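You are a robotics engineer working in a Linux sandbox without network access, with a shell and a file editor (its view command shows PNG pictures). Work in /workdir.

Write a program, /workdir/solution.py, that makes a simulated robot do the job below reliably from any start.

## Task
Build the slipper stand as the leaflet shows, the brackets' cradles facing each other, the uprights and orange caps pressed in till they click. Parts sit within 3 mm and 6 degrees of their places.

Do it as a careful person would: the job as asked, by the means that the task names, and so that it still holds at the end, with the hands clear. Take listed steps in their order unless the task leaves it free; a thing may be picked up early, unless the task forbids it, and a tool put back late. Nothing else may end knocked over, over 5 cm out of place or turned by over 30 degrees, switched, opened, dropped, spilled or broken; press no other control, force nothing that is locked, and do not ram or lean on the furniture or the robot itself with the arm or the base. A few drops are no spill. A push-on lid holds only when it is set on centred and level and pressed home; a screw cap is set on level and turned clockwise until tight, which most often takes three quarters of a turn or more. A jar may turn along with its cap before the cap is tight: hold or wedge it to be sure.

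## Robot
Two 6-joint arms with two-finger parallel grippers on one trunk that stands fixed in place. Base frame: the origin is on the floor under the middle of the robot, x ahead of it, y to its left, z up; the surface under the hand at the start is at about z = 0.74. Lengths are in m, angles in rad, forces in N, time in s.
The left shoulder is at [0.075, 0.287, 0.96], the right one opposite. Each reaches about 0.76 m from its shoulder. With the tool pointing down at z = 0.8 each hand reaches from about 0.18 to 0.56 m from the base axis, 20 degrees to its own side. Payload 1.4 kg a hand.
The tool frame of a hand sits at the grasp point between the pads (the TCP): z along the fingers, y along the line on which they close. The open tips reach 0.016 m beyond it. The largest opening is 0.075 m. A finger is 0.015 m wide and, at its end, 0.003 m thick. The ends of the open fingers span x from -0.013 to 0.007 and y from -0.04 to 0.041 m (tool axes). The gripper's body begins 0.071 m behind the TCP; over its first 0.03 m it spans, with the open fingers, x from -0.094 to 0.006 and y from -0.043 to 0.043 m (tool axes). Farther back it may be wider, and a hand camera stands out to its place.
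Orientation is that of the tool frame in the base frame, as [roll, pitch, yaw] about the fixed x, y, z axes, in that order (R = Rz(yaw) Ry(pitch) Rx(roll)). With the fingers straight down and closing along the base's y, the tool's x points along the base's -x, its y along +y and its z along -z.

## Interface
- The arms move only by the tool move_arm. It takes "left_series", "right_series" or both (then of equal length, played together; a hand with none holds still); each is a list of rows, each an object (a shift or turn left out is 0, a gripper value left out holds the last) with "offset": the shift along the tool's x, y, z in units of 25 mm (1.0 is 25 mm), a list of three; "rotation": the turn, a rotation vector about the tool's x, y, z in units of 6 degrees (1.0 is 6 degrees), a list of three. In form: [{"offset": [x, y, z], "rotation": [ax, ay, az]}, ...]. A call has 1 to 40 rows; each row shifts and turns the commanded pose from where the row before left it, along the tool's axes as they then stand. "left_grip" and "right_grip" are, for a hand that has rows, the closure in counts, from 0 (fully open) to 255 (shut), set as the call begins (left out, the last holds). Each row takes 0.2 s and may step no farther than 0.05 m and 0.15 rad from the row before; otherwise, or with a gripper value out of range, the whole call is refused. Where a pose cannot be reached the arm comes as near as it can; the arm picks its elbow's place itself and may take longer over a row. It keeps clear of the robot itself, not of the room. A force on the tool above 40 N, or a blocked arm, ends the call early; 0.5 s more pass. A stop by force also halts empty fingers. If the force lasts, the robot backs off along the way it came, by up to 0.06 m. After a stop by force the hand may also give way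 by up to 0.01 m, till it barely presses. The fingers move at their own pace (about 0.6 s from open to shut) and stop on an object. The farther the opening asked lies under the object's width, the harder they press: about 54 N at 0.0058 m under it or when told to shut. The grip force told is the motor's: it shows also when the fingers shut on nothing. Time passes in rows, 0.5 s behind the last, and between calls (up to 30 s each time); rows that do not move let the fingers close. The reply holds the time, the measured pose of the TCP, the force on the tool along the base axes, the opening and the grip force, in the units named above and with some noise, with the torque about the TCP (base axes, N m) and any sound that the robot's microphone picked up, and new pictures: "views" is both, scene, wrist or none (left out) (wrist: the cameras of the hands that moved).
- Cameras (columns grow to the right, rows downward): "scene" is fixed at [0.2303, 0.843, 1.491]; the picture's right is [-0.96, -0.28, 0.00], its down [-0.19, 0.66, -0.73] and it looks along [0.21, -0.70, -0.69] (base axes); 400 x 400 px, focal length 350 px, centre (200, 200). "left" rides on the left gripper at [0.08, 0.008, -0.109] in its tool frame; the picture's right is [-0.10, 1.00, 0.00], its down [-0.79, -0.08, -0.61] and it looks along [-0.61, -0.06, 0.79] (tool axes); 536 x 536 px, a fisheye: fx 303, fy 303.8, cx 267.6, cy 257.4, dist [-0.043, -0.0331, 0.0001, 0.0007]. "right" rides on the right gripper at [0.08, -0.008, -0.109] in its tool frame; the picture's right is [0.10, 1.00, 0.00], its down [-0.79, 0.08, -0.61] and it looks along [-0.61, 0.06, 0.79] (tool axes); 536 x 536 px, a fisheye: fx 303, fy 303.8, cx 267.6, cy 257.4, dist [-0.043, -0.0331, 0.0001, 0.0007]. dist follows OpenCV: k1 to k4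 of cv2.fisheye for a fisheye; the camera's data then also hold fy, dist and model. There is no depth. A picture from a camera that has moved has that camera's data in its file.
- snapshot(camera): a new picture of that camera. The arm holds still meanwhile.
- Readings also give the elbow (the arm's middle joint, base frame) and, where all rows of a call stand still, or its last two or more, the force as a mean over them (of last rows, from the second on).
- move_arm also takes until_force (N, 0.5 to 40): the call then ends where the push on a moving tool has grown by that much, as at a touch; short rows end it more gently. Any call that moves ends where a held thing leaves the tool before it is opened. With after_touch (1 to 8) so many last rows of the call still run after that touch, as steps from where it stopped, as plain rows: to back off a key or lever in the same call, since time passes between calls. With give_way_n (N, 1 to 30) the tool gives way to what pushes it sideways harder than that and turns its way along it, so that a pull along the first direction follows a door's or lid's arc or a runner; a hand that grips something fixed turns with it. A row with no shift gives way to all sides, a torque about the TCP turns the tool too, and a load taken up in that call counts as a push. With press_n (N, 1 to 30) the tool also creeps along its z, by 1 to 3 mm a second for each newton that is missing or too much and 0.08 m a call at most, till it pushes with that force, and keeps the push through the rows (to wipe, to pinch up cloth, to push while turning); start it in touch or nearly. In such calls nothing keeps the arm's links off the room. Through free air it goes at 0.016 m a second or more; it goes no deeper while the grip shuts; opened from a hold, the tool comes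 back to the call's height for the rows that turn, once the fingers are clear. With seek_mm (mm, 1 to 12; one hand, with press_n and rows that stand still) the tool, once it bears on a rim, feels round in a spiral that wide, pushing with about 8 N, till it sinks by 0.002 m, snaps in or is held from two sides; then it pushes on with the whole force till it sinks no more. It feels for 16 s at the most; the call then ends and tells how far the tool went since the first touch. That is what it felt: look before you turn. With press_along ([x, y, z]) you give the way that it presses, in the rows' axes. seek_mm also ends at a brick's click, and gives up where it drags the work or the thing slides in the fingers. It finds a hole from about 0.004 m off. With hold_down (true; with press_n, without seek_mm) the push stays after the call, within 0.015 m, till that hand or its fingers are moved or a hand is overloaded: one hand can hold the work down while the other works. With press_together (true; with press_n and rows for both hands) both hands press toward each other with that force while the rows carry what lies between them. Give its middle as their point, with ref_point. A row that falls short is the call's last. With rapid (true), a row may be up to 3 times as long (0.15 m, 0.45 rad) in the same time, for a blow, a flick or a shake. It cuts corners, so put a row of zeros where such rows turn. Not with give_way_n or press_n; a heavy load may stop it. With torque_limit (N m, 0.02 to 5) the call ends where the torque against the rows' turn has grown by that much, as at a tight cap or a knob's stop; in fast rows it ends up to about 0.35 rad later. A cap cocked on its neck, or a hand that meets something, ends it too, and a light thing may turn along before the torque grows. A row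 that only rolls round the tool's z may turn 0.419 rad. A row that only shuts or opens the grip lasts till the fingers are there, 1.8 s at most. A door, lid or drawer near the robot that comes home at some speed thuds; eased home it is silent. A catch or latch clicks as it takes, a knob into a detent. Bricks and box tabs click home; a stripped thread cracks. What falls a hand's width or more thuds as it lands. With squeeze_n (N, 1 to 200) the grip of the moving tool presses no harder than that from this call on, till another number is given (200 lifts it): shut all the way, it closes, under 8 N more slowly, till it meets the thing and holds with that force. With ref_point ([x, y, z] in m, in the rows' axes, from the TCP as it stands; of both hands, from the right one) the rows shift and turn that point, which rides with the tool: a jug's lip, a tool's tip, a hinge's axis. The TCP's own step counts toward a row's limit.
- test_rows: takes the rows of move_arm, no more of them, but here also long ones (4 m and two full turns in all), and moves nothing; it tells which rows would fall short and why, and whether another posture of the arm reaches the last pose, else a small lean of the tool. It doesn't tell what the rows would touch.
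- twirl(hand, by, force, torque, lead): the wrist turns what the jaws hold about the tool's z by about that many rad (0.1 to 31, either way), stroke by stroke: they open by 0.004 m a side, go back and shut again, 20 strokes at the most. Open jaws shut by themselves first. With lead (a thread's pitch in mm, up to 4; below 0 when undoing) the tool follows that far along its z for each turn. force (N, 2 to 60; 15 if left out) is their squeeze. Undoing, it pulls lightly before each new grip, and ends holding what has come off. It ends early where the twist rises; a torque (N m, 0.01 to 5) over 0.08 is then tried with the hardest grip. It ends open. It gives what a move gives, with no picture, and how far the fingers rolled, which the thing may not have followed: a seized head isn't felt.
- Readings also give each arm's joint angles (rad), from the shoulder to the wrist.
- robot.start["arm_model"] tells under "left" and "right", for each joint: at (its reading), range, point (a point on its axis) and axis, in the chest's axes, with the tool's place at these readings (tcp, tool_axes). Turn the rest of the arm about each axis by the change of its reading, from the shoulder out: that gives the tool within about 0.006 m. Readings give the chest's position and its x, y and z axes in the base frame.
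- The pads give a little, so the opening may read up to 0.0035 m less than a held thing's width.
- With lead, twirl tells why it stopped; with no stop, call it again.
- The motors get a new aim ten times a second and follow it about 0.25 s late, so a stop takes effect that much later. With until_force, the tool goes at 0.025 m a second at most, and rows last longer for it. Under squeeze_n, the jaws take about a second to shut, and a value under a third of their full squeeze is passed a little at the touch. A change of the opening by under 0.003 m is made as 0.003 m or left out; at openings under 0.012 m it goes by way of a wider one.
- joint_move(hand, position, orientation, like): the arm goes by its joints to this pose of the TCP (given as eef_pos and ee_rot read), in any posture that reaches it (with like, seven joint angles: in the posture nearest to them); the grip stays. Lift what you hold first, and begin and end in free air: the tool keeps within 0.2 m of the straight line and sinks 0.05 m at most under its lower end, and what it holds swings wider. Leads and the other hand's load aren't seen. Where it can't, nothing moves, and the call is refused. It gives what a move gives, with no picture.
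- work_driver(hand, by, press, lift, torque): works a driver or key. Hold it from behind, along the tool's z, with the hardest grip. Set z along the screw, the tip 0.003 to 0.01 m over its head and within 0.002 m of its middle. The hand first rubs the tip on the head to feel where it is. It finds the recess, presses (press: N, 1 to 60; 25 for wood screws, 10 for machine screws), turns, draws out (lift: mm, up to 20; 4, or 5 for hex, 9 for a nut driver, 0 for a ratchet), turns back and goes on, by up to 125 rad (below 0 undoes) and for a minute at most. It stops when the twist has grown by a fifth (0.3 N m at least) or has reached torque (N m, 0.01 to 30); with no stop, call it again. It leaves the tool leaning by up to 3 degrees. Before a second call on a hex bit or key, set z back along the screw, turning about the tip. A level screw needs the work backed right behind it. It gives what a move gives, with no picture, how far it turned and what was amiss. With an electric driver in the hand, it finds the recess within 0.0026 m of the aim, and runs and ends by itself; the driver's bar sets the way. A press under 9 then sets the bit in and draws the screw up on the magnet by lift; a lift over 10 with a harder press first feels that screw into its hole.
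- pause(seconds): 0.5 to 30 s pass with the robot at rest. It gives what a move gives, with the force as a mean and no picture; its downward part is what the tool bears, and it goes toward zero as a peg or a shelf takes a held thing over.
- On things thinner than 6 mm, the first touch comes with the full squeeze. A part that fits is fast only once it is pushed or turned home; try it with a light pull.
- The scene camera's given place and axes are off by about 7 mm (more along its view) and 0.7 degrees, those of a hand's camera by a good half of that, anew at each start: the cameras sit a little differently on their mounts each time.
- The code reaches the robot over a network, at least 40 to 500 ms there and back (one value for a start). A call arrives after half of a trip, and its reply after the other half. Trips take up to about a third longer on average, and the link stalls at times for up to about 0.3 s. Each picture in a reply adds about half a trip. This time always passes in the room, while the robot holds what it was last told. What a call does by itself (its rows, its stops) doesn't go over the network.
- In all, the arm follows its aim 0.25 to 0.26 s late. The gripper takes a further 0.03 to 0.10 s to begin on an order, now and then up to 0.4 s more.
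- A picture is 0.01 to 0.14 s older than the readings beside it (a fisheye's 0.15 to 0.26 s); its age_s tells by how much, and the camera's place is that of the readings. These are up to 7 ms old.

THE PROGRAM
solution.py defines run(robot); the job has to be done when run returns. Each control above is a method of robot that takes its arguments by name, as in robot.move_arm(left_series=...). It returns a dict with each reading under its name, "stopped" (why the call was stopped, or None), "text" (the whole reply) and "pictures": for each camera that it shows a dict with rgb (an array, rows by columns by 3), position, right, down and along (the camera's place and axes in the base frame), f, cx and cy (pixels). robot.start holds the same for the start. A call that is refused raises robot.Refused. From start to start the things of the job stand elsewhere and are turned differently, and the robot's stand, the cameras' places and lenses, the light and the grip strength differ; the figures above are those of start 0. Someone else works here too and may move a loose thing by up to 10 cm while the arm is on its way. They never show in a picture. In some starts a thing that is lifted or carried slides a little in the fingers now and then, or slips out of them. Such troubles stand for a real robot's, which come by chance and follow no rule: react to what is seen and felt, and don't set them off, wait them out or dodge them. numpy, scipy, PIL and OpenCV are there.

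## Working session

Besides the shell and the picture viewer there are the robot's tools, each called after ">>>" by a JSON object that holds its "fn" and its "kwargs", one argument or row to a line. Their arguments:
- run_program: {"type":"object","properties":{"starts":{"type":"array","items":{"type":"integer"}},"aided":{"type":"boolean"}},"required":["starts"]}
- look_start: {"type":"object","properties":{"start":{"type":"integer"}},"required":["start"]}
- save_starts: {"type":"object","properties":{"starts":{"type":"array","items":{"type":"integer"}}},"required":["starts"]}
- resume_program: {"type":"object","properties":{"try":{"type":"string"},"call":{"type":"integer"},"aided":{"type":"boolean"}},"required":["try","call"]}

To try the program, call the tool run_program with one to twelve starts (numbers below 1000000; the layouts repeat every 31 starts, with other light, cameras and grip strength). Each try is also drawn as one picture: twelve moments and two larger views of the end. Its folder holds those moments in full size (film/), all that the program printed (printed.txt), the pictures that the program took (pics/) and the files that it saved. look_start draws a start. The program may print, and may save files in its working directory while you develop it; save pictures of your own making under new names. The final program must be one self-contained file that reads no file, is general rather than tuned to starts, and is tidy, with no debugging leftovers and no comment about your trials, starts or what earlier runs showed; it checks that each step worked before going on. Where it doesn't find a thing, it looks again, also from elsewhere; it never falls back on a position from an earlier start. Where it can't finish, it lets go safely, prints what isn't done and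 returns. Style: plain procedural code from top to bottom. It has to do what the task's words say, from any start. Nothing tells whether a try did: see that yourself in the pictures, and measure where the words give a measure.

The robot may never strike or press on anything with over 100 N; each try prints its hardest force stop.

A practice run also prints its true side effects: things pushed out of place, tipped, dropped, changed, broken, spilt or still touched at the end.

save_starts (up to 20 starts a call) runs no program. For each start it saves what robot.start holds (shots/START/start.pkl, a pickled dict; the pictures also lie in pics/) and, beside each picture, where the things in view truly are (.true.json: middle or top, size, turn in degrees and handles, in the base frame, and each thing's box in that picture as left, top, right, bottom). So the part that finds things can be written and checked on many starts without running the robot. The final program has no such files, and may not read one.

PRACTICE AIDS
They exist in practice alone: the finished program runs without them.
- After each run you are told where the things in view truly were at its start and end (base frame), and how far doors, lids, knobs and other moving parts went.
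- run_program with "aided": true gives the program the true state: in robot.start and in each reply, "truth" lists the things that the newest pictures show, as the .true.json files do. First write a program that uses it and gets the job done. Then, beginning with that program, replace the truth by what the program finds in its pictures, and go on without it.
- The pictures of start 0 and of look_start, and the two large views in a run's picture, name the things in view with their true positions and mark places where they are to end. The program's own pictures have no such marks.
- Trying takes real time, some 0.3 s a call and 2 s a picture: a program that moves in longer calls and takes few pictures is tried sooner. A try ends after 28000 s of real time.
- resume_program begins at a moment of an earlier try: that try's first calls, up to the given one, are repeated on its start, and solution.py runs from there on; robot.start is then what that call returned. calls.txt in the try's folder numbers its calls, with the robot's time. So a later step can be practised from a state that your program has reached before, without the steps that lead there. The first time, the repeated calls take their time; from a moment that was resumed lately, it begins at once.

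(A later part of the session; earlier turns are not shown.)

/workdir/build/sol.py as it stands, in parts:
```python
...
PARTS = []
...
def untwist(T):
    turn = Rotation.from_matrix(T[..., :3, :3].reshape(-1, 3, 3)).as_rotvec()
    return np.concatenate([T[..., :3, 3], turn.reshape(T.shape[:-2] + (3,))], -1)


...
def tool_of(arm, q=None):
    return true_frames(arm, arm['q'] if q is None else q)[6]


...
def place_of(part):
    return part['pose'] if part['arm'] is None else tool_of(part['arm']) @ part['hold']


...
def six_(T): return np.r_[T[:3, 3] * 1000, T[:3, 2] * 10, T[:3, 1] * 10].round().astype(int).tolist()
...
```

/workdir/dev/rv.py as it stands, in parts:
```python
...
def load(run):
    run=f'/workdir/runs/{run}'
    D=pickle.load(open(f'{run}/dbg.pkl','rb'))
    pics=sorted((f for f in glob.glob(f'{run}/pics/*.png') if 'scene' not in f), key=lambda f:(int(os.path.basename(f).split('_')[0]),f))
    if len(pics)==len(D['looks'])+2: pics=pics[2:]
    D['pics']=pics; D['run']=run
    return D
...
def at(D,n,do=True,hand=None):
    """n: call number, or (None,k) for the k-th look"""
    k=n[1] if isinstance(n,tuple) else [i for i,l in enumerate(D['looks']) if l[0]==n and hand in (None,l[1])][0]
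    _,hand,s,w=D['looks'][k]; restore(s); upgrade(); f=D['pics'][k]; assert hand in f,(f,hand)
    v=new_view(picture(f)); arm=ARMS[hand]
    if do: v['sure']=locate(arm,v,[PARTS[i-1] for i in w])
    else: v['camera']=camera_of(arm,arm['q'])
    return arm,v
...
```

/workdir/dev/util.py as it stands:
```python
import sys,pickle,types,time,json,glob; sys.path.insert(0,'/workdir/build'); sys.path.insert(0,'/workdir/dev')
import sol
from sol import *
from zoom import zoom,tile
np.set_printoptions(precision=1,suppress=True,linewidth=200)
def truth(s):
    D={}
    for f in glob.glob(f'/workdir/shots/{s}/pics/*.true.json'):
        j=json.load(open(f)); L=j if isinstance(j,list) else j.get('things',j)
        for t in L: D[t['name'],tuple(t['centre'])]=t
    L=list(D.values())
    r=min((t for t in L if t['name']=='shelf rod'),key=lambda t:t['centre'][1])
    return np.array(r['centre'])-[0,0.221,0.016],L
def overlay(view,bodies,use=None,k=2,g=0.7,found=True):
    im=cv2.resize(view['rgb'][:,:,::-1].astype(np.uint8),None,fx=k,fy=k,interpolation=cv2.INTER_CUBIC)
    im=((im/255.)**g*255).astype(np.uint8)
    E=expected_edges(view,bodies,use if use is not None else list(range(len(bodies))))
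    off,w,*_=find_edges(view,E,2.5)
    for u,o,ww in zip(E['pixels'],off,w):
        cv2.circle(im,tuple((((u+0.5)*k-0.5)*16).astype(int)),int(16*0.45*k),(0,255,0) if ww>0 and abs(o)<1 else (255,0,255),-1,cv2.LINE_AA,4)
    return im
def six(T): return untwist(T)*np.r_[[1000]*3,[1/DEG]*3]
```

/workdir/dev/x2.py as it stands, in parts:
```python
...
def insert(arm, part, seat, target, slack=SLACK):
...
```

```bash
cd /workdir && cat src/3_sight.py; cat dev/insp.py dev/rv.py dev/plans.py dev/see.py
```

```text
# ---------------------------------------------------------------- sight

def new_view(picture):
    axes = np.c_[picture['right'], picture['down'], picture['along']]
    return dict(rgb=picture['rgb'].astype(np.float32), dist=picture.get('dist'),
                focal=np.array([picture['f'], picture.get('fy', picture['f'])]),
                centre=np.array([picture['cx'], picture['cy']]), hand=[],
                level=np.percentile(tones(picture['rgb'][::8, ::8])[0], 80),
                camera=pose(picture['position'], Rotation.from_matrix(axes).as_rotvec()))


def bulge(view, angle):
    return 1 + np.polyval(np.r_[view['dist'][::-1], 0], np.minimum(angle, 1.25) ** 2)


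def project(view, points):
    """Pixels of points in the camera's frame."""
    if view['dist'] is None:
        return view['centre'] + view['focal'] * points[..., :2] / np.maximum(points[..., 2:], 1e-3)
    off = norm(points[..., :2], axis=-1, keepdims=True) + 1e-12
    angle = np.arctan2(off, points[..., 2:])
    return view['centre'] + view['focal'] * points[..., :2] * angle * bulge(view, angle) / off


def rays(view, pixels):
    flat = (pixels - view['centre']) / view['focal']
    angle = seen = norm(flat, axis=-1, keepdims=True)
    for _ in range(6):
        angle = seen / bulge(view, angle)
    return np.concatenate([np.sin(angle) * unit(flat), np.cos(angle)], -1)


def in_picture(view, pixels, margin=5):
    inside = ((pixels > margin) & (pixels < np.array(view['rgb'].shape[1::-1]) - 1 - margin)).all(-1)
    return inside & (norm(pixels - view['centre'], axis=-1) < 0.955 * view['focal'][0] - margin)


def sample(image, pixels):
    flat = pixels.reshape(-1, 2).astype(np.float32)
    padded = np.vstack([flat, np.zeros((4096 - len(flat) % 4096, 2), np.float32)]).reshape(-1, 4096, 2)
    values = cv2.remap(image, padded, None, cv2.INTER_LINEAR, borderMode=cv2.BORDER_REPLICATE)
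    return values.reshape((-1,) + image.shape[2:])[:len(flat)].reshape(pixels.shape[:-1] + image.shape[2:])


def faces(s, T):
    """The stuff of a solid's faces."""
    return np.where((s['stuff'] == PLASTIC) & (s['planes'][:, :3] @ T[2, :3] > 0.45), LIT, s['stuff'])


def cast(bodies, eye, ways):
    """How far rays from the eye get, and the stuff and the number of the body that they meet."""
    depth, stuff, which = np.full(len(ways), 9.0), np.zeros(len(ways), int), np.full(len(ways), -1)
    for k, (shape, T) in enumerate(bodies):
        origin, local = (eye - T[:3, 3]) @ T[:3, :3], ways @ T[:3, :3]
        for s in shape:
            to = s['middle'] - origin
            gap = to @ to - s['radius'] ** 2
            near = np.flatnonzero(local @ to > (np.sqrt(gap) if gap > 0 else -9))
            height = s['planes'][:, :3] @ origin + s['planes'][:, 3]
            front = height > 0
            if len(near) and front.any():
                closing = -local[near] @ s['planes'][:, :3].T
                enter = height[front] / np.maximum(closing[:, front], 1e-9)
                leave = (height[~front] / np.minimum(closing[:, ~front], -1e-9)).min(1, initial=9)
                face, enter = enter.argmax(1), enter.max(1)
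                hit = (enter < leave) & (enter < depth[near])
                depth[near[hit]], stuff[near[hit]], which[near[hit]] = enter[hit], faces(s, T)[front][face[hit]], k
    return depth, stuff, which


def outline(shape, T, eye, spacing):
    """Rows of place, outward direction, stuff and steepness, spaced by an angle along the outlines as the eye sees them."""
    origin, rows = (eye - T[:3, 3]) @ T[:3, :3], [np.zeros((0, 8))]
    for s in shape:
        seen = faces(s, T) * (s['planes'][:, :3] @ origin + s['planes'][:, 3] > 0)
        edges = s['edges'][seen[s['edges'][:, 2]] != seen[s['edges'][:, 3]]]
        if not s['outlined'] or not len(edges):
            continue
        a, b = s['corners'][edges[:, 0]] - origin, s['corners'][edges[:, 1]] - origin
        span = np.r_[0, np.cumsum(norm(unit(a) - unit(b), axis=1))]
        along = np.interp(np.arange(spacing / 2, span[-1], spacing), span, np.arange(len(span)))
        e, share = along.astype(int), along[:, None] % 1
        share = share * norm(a[e], axis=1)[:, None] / (
            share * norm(a[e], axis=1)[:, None] + (1 - share) * norm(b[e], axis=1)[:, None])
        out = unit(np.cross(a, b))
        out *= np.sign(out @ (origin - s['middle']))[:, None]
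        rows.append(np.c_[carry(T, origin + a[e] + share * (b - a)[e]), out[e] @ T[:3, :3].T,
                          np.full(len(e), s['stuff']), np.abs(unit(b - a)[e] @ T[2, :3])])
    return np.vstack(rows)


def expected_edges(view, bodies, use):
    """The visible outline points of the bodies numbered in use at which the stuff changes."""
    eye, to_camera = view['camera'][:3, 3], inv(view['camera'])
    rows = [outline(*bodies[k], eye, 4 / view['focal'][0]) for k in use]
    rows = np.c_[np.vstack(rows), np.repeat(use, [len(r) for r in rows])]
    rows = rows[in_picture(view, project(view, carry(to_camera, rows[:, :3])))]
    way = unit(rows[:, :3] - eye)
    probes = [unit(way + step / view['focal'][0] * rows[:, 3:6]) for step in (0.5, 3, -0.5, -2)]
    depth, stuff, which = (a.reshape(4, -1) for a in cast(bodies, eye, np.vstack(probes)))
    far, crease = norm(rows[:, :3] - eye, axis=1), (stuff >= PLASTIC).all(0)
    plain = np.minimum(stuff, PLASTIC)
    stuff = np.where(crease, np.where(stuff == LIT, PLASTIC, HOLE), plain)
    dim = np.isin(stuff[0], BLACK + (HOLE,)) & np.isin(stuff[2], BLACK) | (stuff[0] == HAND) & (stuff[2] != ORANGE)
    keep = ((depth[0] > far - 0.003) & (depth[2] > far - 0.012) & (which[2] == rows[:, 8]) & (plain[2] == rows[:, 6])
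            & (stuff[0] == stuff[1]) & (stuff[2] == stuff[3]) & (stuff[0] != stuff[2]) & (crease | ~dim))
    keep, pixels = np.flatnonzero(keep), project(view, carry(to_camera, rows[:, :3]))
    keep = np.delete(keep, KDTree(pixels[keep]).query_pairs(2.2, output_type='ndarray')[:, 1])
    points, out, way, pixels = rows[keep, :3], rows[keep, 3:6], way[keep], pixels[keep]
    along, across = (project(view, carry(to_camera, points + 1e-5 * d)) - pixels for d in (np.cross(way, out), out))
    normal = unit(along[:, ::-1] * (1, -1))
    gain = (across * normal).sum(1)[:, None] / 1e-5
    return dict(points=points, pixels=pixels, normal=normal * np.sign(gain), slope=out * np.abs(gain),
                body=which[2, keep], inner=stuff[2, keep], outer=stuff[0, keep], steep=rows[keep, 7] > 0.7, crease=crease[keep])


def tones(rgb):
    """Log brightness, warmth (wood) and redness (the caps)."""
    total = rgb.sum(-1) + 40
    return np.log(total), (rgb[..., 0] - rgb[..., 2]) / total, (rgb[..., 0] - rgb[..., 1]) / total


def find_edges(view, edges, reach):
    """For each expected point the outward offset in pixels of an edge of the right kind, its weight, how much
    brighter its outside is, and how surely there had to be one: nothing dark shows against a dark ground, upright
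    metal is dull, lying metal as white as the leaflet, and creases depend on the light."""
    steps = np.arange(-reach - 3, reach + 3.01, 0.5)
    lines = edges['pixels'][:, None] + steps[:, None] * edges['normal'][:, None]
    beside = edges['normal'][:, None, ::-1] * (1, -1)
    colour = sum(sample(view['rgb'], lines + k * beside) for k in (-1, 0, 1)) / 3
    sides = edges['inner'][:, None], edges['outer'][:, None]
    orange, hole, dark, wood, metal = ([np.isin(s, kinds) for s in sides]
                                       for kinds in (ORANGE, HOLE, BLACK, (WOOD, PEG), METAL))
    total = colour.sum(2, keepdims=True) + 40
    tint = colour / total * total.mean(1, keepdims=True) * 2 + 0.13 * total
    signal = np.where((metal[0] & wood[1])[..., None], tint, colour)
    rise = norm(signal[:, 4:] + signal[:, 3:-1] - signal[:, 1:-3] - signal[:, :-4], axis=2)[:, 3:-3] / 3
    inside, outside, steps = tones(colour[:, :-10]), tones(colour[:, 10:]), steps[5:-5]
    light, warm, red = (b - a for a, b in zip(inside, outside))
    on_wood = np.maximum(warm / 0.06, np.minimum(light / 0.5, outside[1] / 0.08) * metal[0])
    dull = metal[0] & dark[1] & edges['steep'][:, None]
    kind = np.select(orange + hole + [dull] + dark + [wood[0] & wood[1]] + wood,
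                     [-red / 0.08, red / 0.08, light / 0.4, -light / 0.4, np.maximum(-light / 0.6, light / 1.2),
                      light / 0.6, -light / 0.6, 1.5 * np.abs(light), -warm / 0.06, on_wood], np.abs(light) / 0.4)
    weight = np.clip(kind, 0, 1) * np.minimum(1, rise / (0.01 * np.exp(np.maximum(inside[0], outside[0])) + 2))
    peak = np.zeros(rise.shape, bool)
    peak[:, 1:-1] = (rise[:, 1:-1] >= rise[:, :-2]) & (rise[:, 1:-1] > rise[:, 2:])
    strongest = (rise * (weight > 0.3)).max(1, keepdims=True) + 1e-6
    score = weight * peak * np.sqrt(np.minimum(rise / strongest, 1)) * np.exp(-0.5 * (steps / reach) ** 2)
    row, k = np.arange(len(score)), np.clip(score.argmax(1), 1, len(steps) - 2)
    curve = np.minimum(rise[row, k - 1] - 2 * rise[row, k] + rise[row, k + 1], -1e-6)
    offset = steps[k] + 0.25 * np.clip((rise[row, k - 1] - rise[row, k + 1]) / curve, -1, 1)
    dusky = np.isin(edges['outer'], (TABLE, UNKNOWN)) & (outside[0][:, len(steps) // 2 + 2] < view['level'] - 0.9)
    faint = dark[0][:, 0] & dusky | dull[:, 0] | metal[0][:, 0] & (edges['outer'] == UNKNOWN)
    due = np.where(edges['crease'], 0.5, ~faint)
    return offset, weight[row, k] * (score[row, k] > 0.25), np.tanh(light[row, k]), due


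def shifted(pivot, six):
    return pivot @ twist(six) @ inv(pivot)


def fit(views, bodies, use, groups, reaches):
    """Moves groups of bodies till the outlines of the bodies in use lie on the pictures' edges.

    A group is its members' numbers, a pivot and the covariance of a twist about that; later groups ride on
    earlier ones. Bright areas may look larger than they are, and bare metal thicker or thinner. Returns the
    twists, the first one's new covariance, and for each body how many outline points were expected and found."""
    size = 6 * len(groups)
    shift = np.zeros(size + len(groups) + 1)
    prior = block_diag(*[inv(doubt) for _, _, doubt in groups], np.eye(len(groups)) / 0.0003 ** 2, 4)
    for reach in reaches:
        moved, twists, rows = list(bodies), shift[:size].reshape(-1, 6), []
        for (members, pivot, _), six in list(zip(groups, twists))[::-1]:
            moved = [(s, shifted(pivot, six) @ T if k in members else T) for k, (s, T) in enumerate(moved)]
        for view in views:
            edges = expected_edges(view, moved + view['hand'], use)
            rows.append((edges['points'], edges['slope'], edges['body'], edges['inner'], *find_edges(view, edges, reach)))
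        points, slopes, body, stuff, offset, weight, glare, due = (np.concatenate(column) for column in zip(*rows))
        columns, swells = [], []
        for (members, pivot, _), six in zip(groups, twists):
            slope = slopes @ pivot[:3, :3] * np.isin(body, members)[:, None]
            columns += [slope, np.cross(carry(inv(pivot), points) - six[:3], slope)]
            swells.append(norm(slope, axis=1) * (stuff == METAL))
        J = np.column_stack(columns + swells + [glare])
        wanted = offset + J[:, :size] @ shift[:size]
        for width in reach / np.array([1, 2, 3, 4, 4]):
            w = 0.25 * weight / (1 + ((wanted - J @ shift) / max(width, 0.7)) ** 2) ** 2
            information = J.T @ (w[:, None] * J) + prior
            shift = np.linalg.solve(information, J.T @ (w * wanted))
    found = (np.abs(wanted - J @ shift) < 1) & (weight > 0)
    return (shift[:size].reshape(-1, 6), inv(information)[:6, :6],
            np.bincount(body, np.maximum(due, found), len(bodies)), np.bincount(body, found, len(bodies)))


def spread(*sigmas):
    """A covariance from three or one sigmas for the place in mm, and three or one for the turn in degrees."""
    return np.diag(np.r_[np.broadcast_to(sigmas[0], 3) / 1000, np.broadcast_to(sigmas[1], 3) * DEG] ** 2)


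def likeness(view, hidden):
    """Pictures of how dark and how wooden each pixel looks, weighted by, and with, a third that is 0 where hidden."""
    light, warm, _ = tones(view['rgb'])
    level = np.exp(light - np.percentile(light[~hidden], 80))
    dark, wood = np.clip((0.55 - level) / 0.25, 0, 1), np.clip(warm / 0.1, 0, 1) * np.clip((level - 0.3) / 0.25, 0, 1)
    return (np.dstack([dark, wood, np.ones_like(dark)]) * ~hidden[..., None]).astype(np.float32)


def agreement(image, pixels, stuff):
    """For each set of pixels, the correlation of a likeness picture with the stuff expected there."""
    values = sample(image, pixels)
    weight = values[..., 2:] * ((pixels > 0) & (pixels < image.shape[0] - 1)).all(-1, keepdims=True)
    total = weight.sum(1, keepdims=True) + 1e-6
    seen = values[..., :2] / np.maximum(values[..., 2:], 1e-3)
    wanted = np.c_[np.isin(stuff, BLACK), np.isin(stuff, (WOOD, PEG, ORANGE))]
    a, b = (v - (v * weight).sum(1, keepdims=True) / total for v in (seen, wanted))
    return ((a * b * weight).sum(1) / np.sqrt((a * a * weight).sum(1) * (b * b * weight).sum(1) + 25)).mean(1)


# insp.py RUN part n n [n..] : identify a part from these looks, from the pose it had at the first, and by pick_out
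import sys; sys.path.insert(0,'/workdir/dev')
from rv import *
D=load(sys.argv[1]); num=int(sys.argv[2])
for g in sys.argv[3:]:
    ns=[int(n) for n in g.split(',')]; views=[]; T=None
    for n in ns:
        arm,v=at(D,n); views.append(v); T=PARTS[num-1]['pose'] if T is None else T
    p=PARTS[num-1]; p['pose']=None; t=time.process_time()
    if T is not None:
        identify(p,line_of(p['kind'],T),views); print(g,'from',six_(T),str(DEBUG[-1][:3]).replace('np.float64',''),'%.0fs'%(time.process_time()-t))
    else:
        DEBUG.clear(); pick_out(views); print(g,'search',None if p['pose'] is None else six_(p['pose']),str([d[:2] for d in DEBUG if d[0][1]>0]).replace('np.float64',''),'%.0fs'%(time.process_time()-t))
# review looks of a run
import sys; sys.path.insert(0,'/workdir/dev')
from util import *
from PIL import Image
import os
def load(run):
    run=f'/workdir/runs/{run}'
    D=pickle.load(open(f'{run}/dbg.pkl','rb'))
    pics=sorted((f for f in glob.glob(f'{run}/pics/*.png') if 'scene' not in f), key=lambda f:(int(os.path.basename(f).split('_')[0]),f))
    if len(pics)==len(D['looks'])+2: pics=pics[2:]
    D['pics']=pics; D['run']=run
    return D
def picture(f):
    j=json.load(open(f[:-4]+'.json')); j['rgb']=np.array(Image.open(f).convert('RGB')); return j
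def restore(s):
    a,p,extra=pickle.loads(s); ARMS.clear(); ARMS.update(a); PARTS[:]=p
    for k,v in extra.items():
        g=getattr(sol,k); g.clear(); (g.update if isinstance(g,dict) else g.extend)(v)
def upgrade():
    for p in PARTS:
        p.setdefault('ghost',None); p.setdefault('losses',0)
        if 'firm' not in p: p['firm']=p['done'] or p['kind'] in('tube','rod') and p['pose'] is not None and p['arm'] is None and p['hold'] is None
def at(D,n,do=True,hand=None):
    """n: call number, or (None,k) for the k-th look"""
    k=n[1] if isinstance(n,tuple) else [i for i,l in enumerate(D['looks']) if l[0]==n and hand in (None,l[1])][0]
    _,hand,s,w=D['looks'][k]; restore(s); upgrade(); f=D['pics'][k]; assert hand in f,(f,hand)
    v=new_view(picture(f)); arm=ARMS[hand]
    if do: v['sure']=locate(arm,v,[PARTS[i-1] for i in w])
    else: v['camera']=camera_of(arm,arm['q'])
    return arm,v
def crop(v,im,p,r,k):
    u=project(v,carry(inv(v['camera']),[p]))[0]; u=np.clip(u,r,536-r).astype(int)
    return im[(u[1]-r)*k:(u[1]+r)*k,(u[0]-r)*k:(u[0]+r)*k]
def plain(v,k,g=0.7):
    im=cv2.resize(v['rgb'][:,:,::-1].astype(np.uint8),None,fx=k,fy=k,interpolation=cv2.INTER_CUBIC)
    return ((im/255.)**g*255).astype(np.uint8)
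def wire(v,im,shape,T,k,col=(0,255,0)):
    eye=carry(inv(T),[v['camera'][:3,3]])[0]
    for s in shape:
        front=s['planes'][:,:3]@eye+s['planes'][:,3]>0
        for a,b,f,g in s['edges']:
            if (front[f] or front[g]) and (front[f]!=front[g] or s['planes'][f,:3]@s['planes'][g,:3]<0.5):
                P=carry(T,np.linspace(s['corners'][a],s['corners'][b],max(2,int(norm(s['corners'][a]-s['corners'][b])/0.0015))))
                way=unit(P-v['camera'][:3,3]); d=cast([(shape,T)],v['camera'][:3,3],way)[0]
                P=P[d>norm(P-v['camera'][:3,3],axis=1)-0.0005]
                for u in project(v,carry(inv(v['camera']),P)): cv2.circle(im,tuple((((u+0.5)*k-0.5)*16).astype(int)),14,col,-1,cv2.LINE_AA,4)
    return im
# plans.py kind seed n : plan chains for random lying parts
import sys; sys.path.insert(0,'/workdir/dev')
from world import *
kind,seed,n=sys.argv[1],int(sys.argv[2]),int(sys.argv[3]); R=np.random.default_rng(seed)
ORDER=['tube','bracket','rod','cap']
def corners(kind,T): return carry(T,np.vstack([s['corners'] for s in SHAPES[kind]]))
def setup(s):
    world(s)
    have=lambda k:[p for p in PARTS if p['kind']==k]
    while len(have('bracket'))<2: new_part('bracket',pose((0.035,-0.215-0.06*len(have('bracket')),0)))
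    while len(have('cap'))<4: new_part('cap',pose((-0.04,-0.3-0.04*len(have('cap')),0.0155)))
    for k in ORDER[:ORDER.index(kind)+1]:
        ps=have(k); seats=final_seats(k)
        for p,seat in zip(ps,seats): 
            if k!=kind: p.update(pose=seat_pose(seat),done=True,rides=True)
    ps=have(kind); seats=final_seats(kind); j=R.integers(len(seats))
    for p,seat in list(zip(ps,seats))[:j]: p.update(pose=seat_pose(seat),done=True,rides=True)
    return ps[j],seats[j]
for i in range(n):
    s=int(R.integers(31)); p,goal=setup(s)
    while True:
        r=R.integers(len(RESTS[kind])) if kind!='tube' else 0
        if kind=='cap' and r==0: continue
        xy=R.uniform((-0.17,-0.52),(0.17,-0.15)) if kind in('cap','bracket') else R.uniform((-0.17,-0.45),(0.17,0.45))
        T=pose((*xy,0),Z*R.uniform(0,6.28))@RESTS[kind][r]
        on=(np.abs(corners(kind,T)[:,:2])<(0.1695,0.44)).all(1)
        if not on.any(): T=raised(T,TABLE_TOP)
        elif abs(xy[1])>0.43 or abs(xy[0])>0.16: continue
        if clearance(moved_balls(T,PART_BALLS[kind])[None],obstacles(ARMS['left'],p)[1:]+[(BOARD[2:],np.eye(4))])[0][0]>0.0005: break
    p['pose']=T; out=[]; t=time.process_time()
    if len(sys.argv)>4:
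        if not any(str(six_(T)[:2])[:-1] in l and 'FAIL' in l for l in open(sys.argv[4])): continue
        c=[grasp_costs(a,p,new_seat(T),GRASPS[kind])[0] for a in ARMS.values()]
        near=sorted((round(norm((q['pose']-T)[:2,3])*1000),q['kind']) for q in PARTS if q is not p)[:2]
        out.append('grasps %s near %s'%([int(np.isfinite(x).sum()) for x in c],near))
    for k in range(7):
        m=best_move([p],goal); out.append('%s%.0f'%(m['arm']['hand'][0],m['cost']))
        if not np.isfinite(m['cost']):
            RANDOM.shuffle(SPOTS,axis=1); c,a,T0,w=best_shove(p); out.append('shove%s%.0f%s'%(a['hand'][0],c,(w[:2]*1000).round()))
            if np.isinf(c): continue
            p['pose']=pose(0.65*w)@p['pose']@np.eye(4); continue
        if m['seat']['final']: break
        S=seat_pose(m['seat']); p['stops'].append(S[:3,3])
        if abs(S[2,2]-TOPPLING[2,2])<1e-6: S=S@inv(TOPPLING)@pose((0,0.01,0))@RESTS['bracket'][1]; out[-1]+='T'
        p['pose']=S
    print(s,'rest',r,six_(T)[:6],*out,'%.0fs'%(time.process_time()-t),'' if m['seat']['final'] and np.isfinite(m['cost']) else 'FAIL',flush=True)
# see.py RUN n n n ... [-k scale] : overlay of looks -> v/a.png
import sys; sys.path.insert(0,'/workdir/dev')
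from rv import *
if os.path.exists('/workdir/v/a.png'): os.remove('/workdir/v/a.png')
D=load(sys.argv[1]); ims=[]
args=sys.argv[2:]; zoomed='z' in args; raw='raw' in args
for n in [int(a) for a in args if a.isdigit()]:
    arm,v=at(D,n); print(n,arm['hand'],'%.2f'%v['share'],[(p['kind'],p['number'],p['seen']) for p in PARTS if p['arm'] is arm])
    B=known_bodies(); k=3 if zoomed else 1
    im=plain(v,k) if raw else overlay(v,B+hand_bodies(arm),list(range(len(B))),k)
    if zoomed:
        p=arm['held']; c=carry(place_of(p),[TIPS[p['kind']]])[0] if p else tool_of(arm)[:3,3]
        im=crop(v,im,c,80,k)
    ims.append(im)
while len(ims)>3 and len(ims)%3: ims.append(0*ims[0])
cv2.imwrite('/workdir/v/a.png',np.vstack([np.hstack(ims[i:i+3]) for i in range(0,len(ims),3)]))
```

```bash
cd /workdir && cat dev/lg.py dev/log.py dev/y1.py | head -120; python dev/lg.py 020_start30 395 502 | cut -c1-190 | head -90
```

```text
# lg.py RUN [from [to]] [grep regex]: condensed log
import sys,glob,re
run=glob.glob(f'/workdir/runs/{sys.argv[1]}')[0]
a=int(sys.argv[2]) if len(sys.argv)>2 else 0; b=int(sys.argv[3]) if len(sys.argv)>3 else 9999
pat=sys.argv[4] if len(sys.argv)>4 else '.'
out=[]
for l in open(run+'/log.txt'):
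    m=re.match(r'\[(\d+) (\d+)s\] (.*)',l)
    if not m: out.append(l.rstrip()); continue
    n=int(m[1]); t=m[3]
    if not a<=n<=b or not re.search(pat,t) or 'CHECKPOINT' in t: continue
    t=re.sub(r'\s+',' ',t).replace('[ ','[').replace(' ]',']').replace('-0. ','0 ').replace('-0.]','0]').replace('. ',' ').replace('.]',']').strip()
    t=t.replace('[0 0 0 0 0 0]','').replace(' True','').replace('look right','R').replace('look left','L')
    if t.startswith('truth'): t=re.sub(r'@\[.*?\]','',t); out[-1:]=[(out[-1] if out else '')+' '+t[6:].replace('| stand ERR','S')]; continue
    if t.startswith('push') and out and ' push' in out[-1]: out[-1]+=' | '+re.sub(r'moved \[(\S+ \S+ \S+).*',r'\1',t[5:]); continue
    if t.startswith('push'): t=re.sub(r'moved \[(\S+ \S+ \S+).*',r'\1',t)
    out.append(f'{n} {t}'[:260])
print('\n'.join(out))
def true_offset(part):
    """estimated minus true centre, mm"""
    if 'board' not in DBG or part['pose'] is None: return ''
    kind = part['kind']; c = carry(place_of(part), [{'bracket': (0, -0.0006, 0.02025), 'cap': (0, 0, -0.00375), 'bottom': (0, 0, 0.023)}.get(kind, (0, 0, 0))])[0]
    L = [t for t in DBG.get('truth', []) if kind in t['name']]
    if not L: return '(unseen)'
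    t = min(L, key=lambda t: norm(np.array(t['centre']) - DBG['board'] - c))
    return 'ERR%s@%s y%s t%s' % (mm(c + DBG['board'] - t['centre']), mm(np.array(t['centre']) - DBG['board']).round().astype(int), t['yaw'], t['tilt'])
def name(p): return '%s%d' % (p['kind'], p['number'])
@wrap('look')
def _look(old, arm, *watched):
    v = old(arm, *watched)
    ps = [p for p in PARTS if p['arm'] is arm or any(p is w for w in watched)]
    if ps and 'board' in DBG: say('   truth', *[name(p) + ' ' + true_offset(p) for p in ps], '| stand', true_offset(PARTS[0])[:19])
    return v
@wrap('settle')
def _settle(old, arm, goal, point, slack, *k):
    n = DBG['n']; m = mm(miss_of(arm, goal, point)); r = old(arm, goal, point, slack, *k)
    say('  settle', m, '->', mm(miss_of(arm, goal, point)), 'n', DBG['n'] - n, r); return r
@wrap('lower')
def _lower(old, arm, goal, tip, slack, depth):
    DBG['trace'] = (goal, tip, []); r = old(arm, goal, tip, slack, depth)
    say('  lower', ' '.join(DBG.pop('trace')[2]), 'end', mm(miss_of(arm, goal, tip)), 'F', arm['force']); return r
@wrap('nudge')
def _nudge(old, arm, miss, point, slack):
    r = old(arm, miss, point, slack)
    if 'trace' in DBG: DBG['trace'][2].append('(%.1f %.1f %.1f)' % tuple(mm(miss_of(arm, *DBG['trace'][:2]))[:3]))
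    return r
@wrap('push')
def _push(old, arm, force, point):
    T = tool_of(arm); r = old(arm, force, point); say('  push', str(force) + '!' * (not r), 'moved', -mm(miss_of(arm, T, point)), 'F', arm['force'], 'w', arm['width']); return r
@wrap('travel')
def _travel(old, arm, goal, opening=None):
    t = DBG['t']; r = old(arm, goal, opening)
    say('  travel', arm['hand'], r, '%.0fs' % (DBG['t'] - t), 'miss', mm(miss_of(arm, goal, np.zeros(3)))[:3], 'q', (arm['q'] / DEG).round().astype(int), 'w', arm['width']); return r
@wrap('best_move')
def _best_move(old, parts, goal):
    t = time.process_time(); m = old(parts, goal)
    say('PLAN', name(m['part']), m['arm']['hand'], 'cost %.1f' % m['cost'], 'grasp', six(m['grasp']).round().astype(int), 'to', six(seat_pose(m['seat'])).round().astype(int), 'final' * m['seat']['final'], 'cpu %.0f' % (time.process_time() - t))
    return m
@wrap('make_move')
def _make_move(old, move):
    checkpoint('move%d' % len(DBG['checks'])); old(move); say('MOVED', name(move['part']), 'clicked' * move['part']['clicked'], 'fresh' * move['part']['fresh']); dump()
    late()
for _f in ('pick', 'put', 'press', 'search', 'press_home'):
    def _g(old, *a, _f=_f, **k):
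        r = old(*a, **k); say(_f.upper(), r, *(['w', a[0]['width']] if _f == 'pick' else [])); return r
    wrap(_f)(_g)
@wrap('lose')
def _lose(old, part):
    old(part); say('LOST', name(part))
@wrap('pick_out')
def _pick_out(old, views):
    lost = [p for p in PARTS if p['pose'] is None]; t = time.process_time(); old(views)
    say('PICK_OUT', len(views), 'cpu %.0f' % (time.process_time() - t), *['%s %s;' % (name(p), None if p['pose'] is None else six_(p['pose'])) for p in lost])
@wrap('inspect')
def _inspect(old, part):
    old(part); say('INSPECT', name(part), str(DEBUG[-1][:3]).replace('np.float64', ''), true_offset(part))
def begin(robot):
    robot = Proxy(robot)
    if 'STATE' in globals(): restore_state(STATE, robot); return robot
    if 'truth' in robot.start:
        DBG['truth'] = robot.start['truth']
        rod = min((t for t in DBG['truth'] if 'rod' in t['name']), key=lambda t: t['centre'][1])
        DBG['board'] = np.array(rod['centre']) - (0, 0.221, 0.016)
    get_bearings(robot)
    return robot
@wrap('survey')
def _survey(old, kind):
    DBG['sv'] = []; r = old(kind); say('SURVEY', kind, r, *DBG.pop('sv')); return r
@wrap('tried')
def _tried(old, part, *a):
    r = old(part, *a)
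    if 'sv' in DBG: DBG['sv'].append('%s %d/%d' % (name(part), r[2][1], r[2][0]))
    return r
@wrap('feel')
def _feel(old, part, view, rise):
    T = place_of(part); old(part, view, rise); say('  feel', mm(place_of(part)[:3, 3] - T[:3, 3]), true_offset(part))
@wrap('lay_down')
def _lay_down(old, arm, seat):
    old(arm, seat); p = arm['held']; say('  laid', mm(miss_of(arm, seat_pose(seat) @ inv(p['hold']), carry(p['hold'], [TIPS['rod']])[0])), 'F', arm['force'])
def late():
    if DBG['t'] > DBG.get('limit', 9999): raise Exception('too long')
@wrap('view_of')
def _view_of(old, *a):
    late(); return old(*a)
@wrap('resync')
def _resync(old, arm):
    say('RESYNC', arm['hand'], ((arm['aim'] - arm['q']) * 1000).round()); old(arm)
@wrap('best_shove')
def _best_shove(old, part):
    r = old(part); say('SHOVE', name(part), r[1]['hand'], 'cost %.1f' % r[0], six(r[2]).round(), mm(r[3])); return r
LIMITS = dict(tube=700, bracket=600, rod=600, cap=800)
@wrap('fit_all')
def _fit_all(old, kind):
    checkpoint(kind + ('' if kind not in DBG['checks'] else '_again')); DBG['limit'] = (DBG['t'] or 0) + LIMITS[kind]; DBG['kind'] = kind
    return old(kind)
@wrap('get_bearings')
def _get_bearings(old, robot):
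    if 'STATE' in globals(): DBG['t'] = robot.start.get('time_s', 0); return restore_state(STATE, robot)
    if 'truth' in robot.start:
        DBG['truth'] = robot.start['truth']
395 L 0.87 jump [1.4 -0.5 0.5] stand [0 0.1 0] | rod8 76/78 [0 0.2 0 0 0 0.1] rod8 ERR[0.1 0.2 0] y0.0 t11 | stand (unseen)
396 PICK w 0.0105
397 L 0.90 jump [0.7 0.2 0.4] stand [-0.1 0.1 0] | rod8 76/77 [0.1 0 0.2 0 0.1 0.1] rod8 ERR[-0.4 0.1 0.2] y0.0 t11 | stand (unseen)
398 travel left 7s miss [3.4 -1 3.8] q [-37 43 58 45 -20 53] w 0.0105
399 L 0.96 jump [0.2 1.2 -1.8] stand [0.3 -0.3 0] | rod8 81/81 [0 -0.1 0 0 0 0.1] rod8 ERR[-0.3 0.7 0.4] y-90.0 t28 S[-0.5 -0.1 0]
401 L 0.92 jump [-0.1 0 -0.4] stand [0.2 -0.1 0] | rod8 79/79 [0 -0.1 -0.1 0 0 0] rod8 ERR[-0.4 0.2 -0.3] y-90.0 t29 S[-0.3 -0.1 0]
401 settle [1.5 -1.1 -0.1 -0.4 -0.4 0.3] -> [1.5 -1.1 -0.1 -0.4 -0.4 0.3] n 0 None
407 lower (1.2 -0.5 -15.8) (1.5 -0.5 -10.8) (0.6 2.0 -9.4) (0.2 3.6 -6.4) (-0.1 3.1 0.5) (-0.1 3.0 1.9) end [-0.1 3 1.9 0.1 -1.8 0.1] F [-3.7 1.2 1.8]
408 L 0.92 jump [0.1 0 -0.6] stand [0.1 -0.2 0] | rod8 54/54 [-0.1 0 -0.1 0 0 0] rod8 ERR[0 0.2 -0.6] y-89.0 t27 S[-0.2 -0.3 0]
408 PUT
410 laid [-0.3 -1.5 -1.9 1.1 0.2 0.3] F [-4.6 3.8 -0.8]
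411 push 0 0.3 0.8 -0.2
414 L 0.91 jump [-0.3 -0.5 0.1] stand [-0.1 0.6 0] | rod8 67/69 [-0.3 0.5 0 0 0 0] rod8 ERR[-0.5 -1.1 0.1] y-89.0 t11 S[-0.3 0.3 0]
414 MOVED rod8 fresh
414 PLAN rod7 left cost 10.8 grasp [-4 0 -60 0 90 0] to [51 1 177 83 40 -38] final cpu 1
415 travel left 8s miss [3 -0.5 2.5] q [-9 37 93 52 -1 -13] w 0.0269
416 L 0.89 jump [1.2 0 -0.2] stand [-0.3 -0.3 0.1] | rod7 133/140 [0.4 0 0 0 0 0] rod7 ERR[0.4 0 0] y0.0 t11 S[-0.5 0 0]
418 L 0.90 jump [-0.7 -0.1 -0.1] stand [-0.1 -0.1 0] | rod7 140/144 [-0.2 0.2 0 0 0 0.1] rod7 ERR[0.2 0.2 0] y0.0 t11 S[-0.6 -0.1 0]
419 settle [0.1 -0.7 -0.9 0.1 0.2 -0.5] -> [0.1 -0.7 -0.9 0.1 0.2 -0.5] n 0 None
423 settle [0.1 -0.7 -6.9 0.1 0.2 -0.5] -> [-1.4 0.4 0.4 0.5 0.4 0] n 4 None
425 L 0.90 jump [0.8 -0.1 0.6] stand [-0.1 0.1 0] | rod7 104/105 [-0.3 0.1 0 0 0 0.1] rod7 ERR[-0.1 0.3 0] y0.0 t11 S[-0.7 0 0]
426 PICK w 0.0105
427 L 0.89 jump [0.2 0 0.4] stand [0 -0.2 0] | rod7 106/106 [0.1 0.1 0.1 0 0.2 0] rod7 ERR[-0.2 0.2 0.4] y0.0 t11 S[-0.8 -0.2 0]
428 travel left 8s miss [1.9 -1.7 1.2] q [-42 37 67 43 -23 48] w 0.0105
429 L 0.91 jump [0 0.1 -1.1] stand [0.2 0 0] | rod7 64/67 [0 0.4 0 0 0.2 -0.2] rod7 ERR[-3.2 -0.6 4] y-87.0 t28 S[-0.6 -0.2 0]
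431 L 0.90 jump [-0.4 -0.2 -0.7] stand [0.1 0 0] | rod7 74/76 [0.1 0 0 0 0.1 0] rod7 ERR[-2.4 -0.4 3.5] y-87.0 t28 S[-0.5 -0.2 0]
432 settle [3.2 -1.1 1.6 -0.6 -0.9 0.3] -> [1.4 0.9 3 -0.1 -0.2 0.3] n 1 None
439 lower (0.8 -0.3 -17.5) (0.9 -0.6 -13.9) (0.9 1.7 -11.9) (0.1 2.1 -7.2) (-1.1 3.1 -5.6) (-2.5 2.8 0.3) (-2.3 3.8 2.7) end [-2.3 3.8 2.7 0.5 -1.3 -0.1] F [-1.7 0.4 1.8]
440 L 0.91 jump [-0.1 0.3 -0.3] stand [-0.1 -0.2 0.1] | rod7 82/85 [-0.1 -0.1 -0.1 0 -0.2 0] rod7 ERR[-2.9 0.2 3.8] y-87.0 t27 S[-0.6 -0.4 0]
440 PUT
442 laid [-3.9 -0.8 -4.4 1.6 1.8 -0.7] F [-3.1 4 -1.4]
443 push 0 0 0.4 -0.5
446 L 0.89 jump [-0.5 -0.1 0.5] stand [0.2 0.3 -0.1] | rod7 30/94 [0.2 0.3 0 0 0 -0.1] rod7 ERR[-8.5 -0.8 0.1] y-86.0 t30 S[-0.5 -0.1 0]
446 MOVED rod7
446 PLAN rod7 right cost 9.7 grasp [-4 1 100 116 -21 116] to [51 0 177 83 40 -38] final cpu 1
447 travel left 6s miss [-0.3 0.6 3] q [-27 36 47 68 -4 -10] w 0.0296
448 L 0.91 jump [-0.1 0.6 -0.1] stand [0.1 0.1 0]
449 RESYNC right [-13 -17 19 -25 20 -20]
451 travel right 17s miss [0.2 0.9 -0.9] q [-1 28 66 77 -18 110] w 0.0303
452 R 0.90 jump [-0.7 0.3 0.1] stand [-0.1 -0.1 0]
452 INSPECT rod7 [([59, 2, 182, 1, -10, 0, 10, 1, 0], 50.9)] ERR[-0.3 1.1 4.7]@[59 1 177] y-86.0 t30
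452 PLAN rod7 left cost 9.7 grasp [-3 -2 -101 -21 78 25] to [51 0 177 69 70 -69] final cpu 1
453 RESYNC left [-8 -24 20 24 6 -1]
455 travel left 19s miss [1.5 1.1 -0.4] q [-36 30 71 49 -14 52] w 0.0296
456 L 0.81 jump [0.1 0.2 -0.2] stand [-0.1 0.1 0] | rod7 89/89 [-2.2 -0.1 -0.1 0 0 0.5] rod7 ERR[-2.5 1 4.6] y-86.0 t30 S[-0.6 0 0]
458 L 0.80 jump [-0.6 -0.9 -0.9] stand [0 0.1 0] | rod7 61/88 [-0.5 -0.1 0 0 0 0.1] rod7 ERR[-3 0.9 4.6] y-86.0 t30 S[-0.6 0.1 0]
460 settle [3.9 1.8 1.8 -0.8 -0.7 0.4] -> [-0.4 2 0.8 -0.1 0.1 0.2] n 1 None
462 settle [1.3 1.7 -5 -0.1 0.1 0.2] -> [0.1 -0.2 -0.5 -0.5 -0.2 -0.1] n 2 None
464 L 0.76 jump [-0.3 0.7 -0.4] stand [0.3 -0.2 -0.1] | rod7 34/51 [0.3 -0.2 0 0 0 0] rod7 ERR[-3.8 0.8 4.6] y-86.0 t30 S[-0.3 -0.1 0]
465 PICK w 0.0105
466 L 0.81 jump [-0.5 0 0.4] stand [-0.2 0.3 0] | rod7 15/34  rod7 ERR[-3.7 0.1 4.1] y-86.0 t29 S[-0.5 0.2 0]
467 travel left 3s miss [3 1.9 0.6] q [-33 36 64 53 -3 54] w 0.0105
468 L 0.73 jump [0.2 0.8 -0.4] stand [0.1 -0.4 0.1] | rod7 56/62 [-0.1 0.3 0 0 -0.2 0] rod7 ERR[-2.8 1.9 5.5] y-90.0 t23 S[-0.3 -0.2 0]
470 L 0.71 jump [0.2 0 0.2] stand [0.2 0 0] | rod7 57/61 [0 -0.3 -0.2 0 -0.1 0.1] rod7 ERR[-3.1 2.1 5.3] y-90.0 t23 S[-0.2 -0.2 0]
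471 settle [1.1 1.5 -1.4 -0.3 -0.2 0.7] -> [0.7 0.9 -0.7 0 -0.1 0.3] n 1 None
479 lower (0.5 0.6 -20.5) (0.4 0.4 -20.5) (0.3 0.3 -20.5) (0.7 0.2 -14.0) (1.3 -0.2 -8.9) (0.9 -0.1 -4.4) (0.9 0.1 -4.6) (0.8 0.0 -4.4) end [0.8 0 -4.4 0.2 -2.2 -0.2] F [-6.6 2.7 5.5]
480 L 0.76 jump [-0.1 0.1 -0.4] stand [0.4 -0.1 -0.1] | rod7 37/46 [0.1 0.8 0.6 -0.1 0.3 -0.4] rod7 ERR[-5 1.8 10.7] y-88.0 t16 S[0.3 -0.3 0]
480 PUT
482 laid [2.1 1.3 -9 2.1 0.2 0.1] F [-6.9 3.2 0.3]
483 push 0 0.3 1.5 -0.1
486 L 0.79 jump [-0.7 0.1 0.3] stand [0.1 0.1 0] | rod7 49/101 [1.2 0.1 0 0 0 0] rod7 ERR[0.5 3.1 -7.9] y-89.0 t14 S[0.3 -0.2 0]
486 MOVED rod7
486 PLAN rod7 right cost 9.7 grasp [-3 -2 100 -110 -30 -110] to [51 0 177 64 77 -76] final cpu 1
487 travel left 5s miss [-0.5 2 -0.7] q [-29 32 53 68 10 14] w 0.0296
488 L 0.88 jump [0.1 0.4 0.7] stand [-0.1 0.1 0]
489 RESYNC right [-9 -18 16 -21 21 -17]
491 travel right 16s miss [1.2 0.9 0.7] q [16 22 74 46 -15 -19] w 0.0303
492 R 0.79 jump [-0.7 0.3 0.5] stand [0 -0.1 0]
492 INSPECT rod7 [([50, -3, 173, 0, -10, 0, 10, 0, -1], 31.7)] ERR[-1.8 -0.4 -11.7]@[52 -3 185] y-89.0 t14
492 PLAN rod7 right cost 9.6 grasp [-3 -2 100 -110 -30 -110] to [51 0 177 64 77 -76] final cpu 1
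493 travel right 5s miss [-0.6 -0.2 0] q [28 26 79 49 11 -66] w 0.0275
494 R 0.67 jump [-0.8 0.1 -0.7] stand [-0.2 -0.1 0] | rod7 0/92 [-0.2 -0.1 0 0 0 0] rod7 ERR[-2 -0.6 -11.7] y-89.0 t14 S[0 -0.4 0]
494 PICK False w 0.0275
494 MOVED rod7
494 PLAN rod7 left cost 9.7 grasp [-3 -2 -101 -21 78 25] to [51 0 177 69 70 -69] final cpu 1
495 travel right 7s miss [-0.5 1.1 -1.4] q [35 28 65 45 -3 -4] w 0.0303
496 R 0.92 jump [-0.6 0.2 -0.1] stand [0.2 -0.1 0]
497 travel right 8s miss [0.2 -0.7 1.7] q [0 33 67 73 -29 100] w 0.0303
498 R 0.90 jump [-0.5 -0.1 -0.2] stand [-0.1 -0.1 0]
498 INSPECT rod7 [([53, -6, 177, 0, -10, 0, 10, 0, 0], 62.3)] ERR[1.3 -0.8 -11.6]@[52 -3 185] y-89.0 t14
498 PLAN rod7 left cost 9.7 grasp [-3 -2 -101 -21 78 25] to [51 0 177 69 70 -69] final cpu 1
499 RESYNC left [11 -16 18 23 -20 -16]
501 travel left 19s miss [-1.8 0.6 5.2] q [-34 36 63 56 -8 55] w 0.0296
502 L 0.80 jump [0 0.1 -0.4] stand [0.2 0.2 0] | rod7 49/100 [0.7 0.2 0 0 0 0.1] rod7 ERR[2 -0.5 -11.6] y-89.0 t14 S[0.3 -0.3 0]
502 PICK False w 0.0296
502 MOVED rod7
502 PLAN rod9 left cost 14.5 grasp [-4 0 -80 0 90 0] to [51 0 177 83 39 -39] final cpu 1
```

```bash
cd /workdir && cat > /tmp/a.py <<'E'
import sys; sys.path.insert(0,'/workdir/dev')
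from rv import *
D=load('020_start30')
print(D.keys())
for n in (427,429,431,440):
    arm,v=at(D,n); p=PARTS[6]
    print(n, six_(place_of(p)), 'axis', place_of(p)[:3,2].round(3), 'hold', (untwist(p['hold']@inv(p['taken']))*np.r_[[1000]*3,[57.3]*3]).round(1), 'toolz', tool_of(arm)[:3,2].round(2))
E
python /tmp/a.py; python dev/see.py 020_start30 427 429 440 z; ls runs/020_start30 | head; grep -n "rod" runs/020_start30/printed.txt | head -3
```

```text
dict_keys(['n', 't', 'looks', 'calls', 'checks', 'truth', 'board', 'limit', 'kind', 'puts', 'pics', 'run'])
427 [3, 275, 57, 10, 0, 0, 0, 10, 0] axis [ 1. -0.  0.] hold [ 0.1  0.1 -0.1 -0.   0.2 -0. ] toolz [ 0. -0. -1.]
429 [49, -3, 223, 0, -10, 1, 8, 1, 6] axis [ 0.  -1.   0.1] hold [ 0.   0.2 -0.2 -0.   0.4 -0.2] toolz [ 0.6 -0.1 -0.8]
431 [47, -3, 210, 0, -10, 1, 8, 1, 6] axis [ 0.  -1.   0.1] hold [ 0.1  0.3 -0.3 -0.   0.4 -0.2] toolz [ 0.6 -0.1 -0.8]
440 [53, -8, 191, 0, -10, 1, 8, 1, 6] axis [ 0.  -1.   0.1] hold [ 0.   0.2 -0.1 -0.   0.2 -0.2] toolz [ 0.6 -0.1 -0.8]
427 left 0.89 [('rod', 7, (np.float64(106.0), np.float64(106.0)))]
429 left 0.91 [('rod', 7, (np.float64(67.0), np.float64(64.0)))]
440 left 0.91 [('rod', 7, (np.float64(85.0), np.float64(82.0)))]
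calls.txt
dbg.pkl
film
film.png
log.txt
pics
printed.txt
solution.py
1:too long at rod
```

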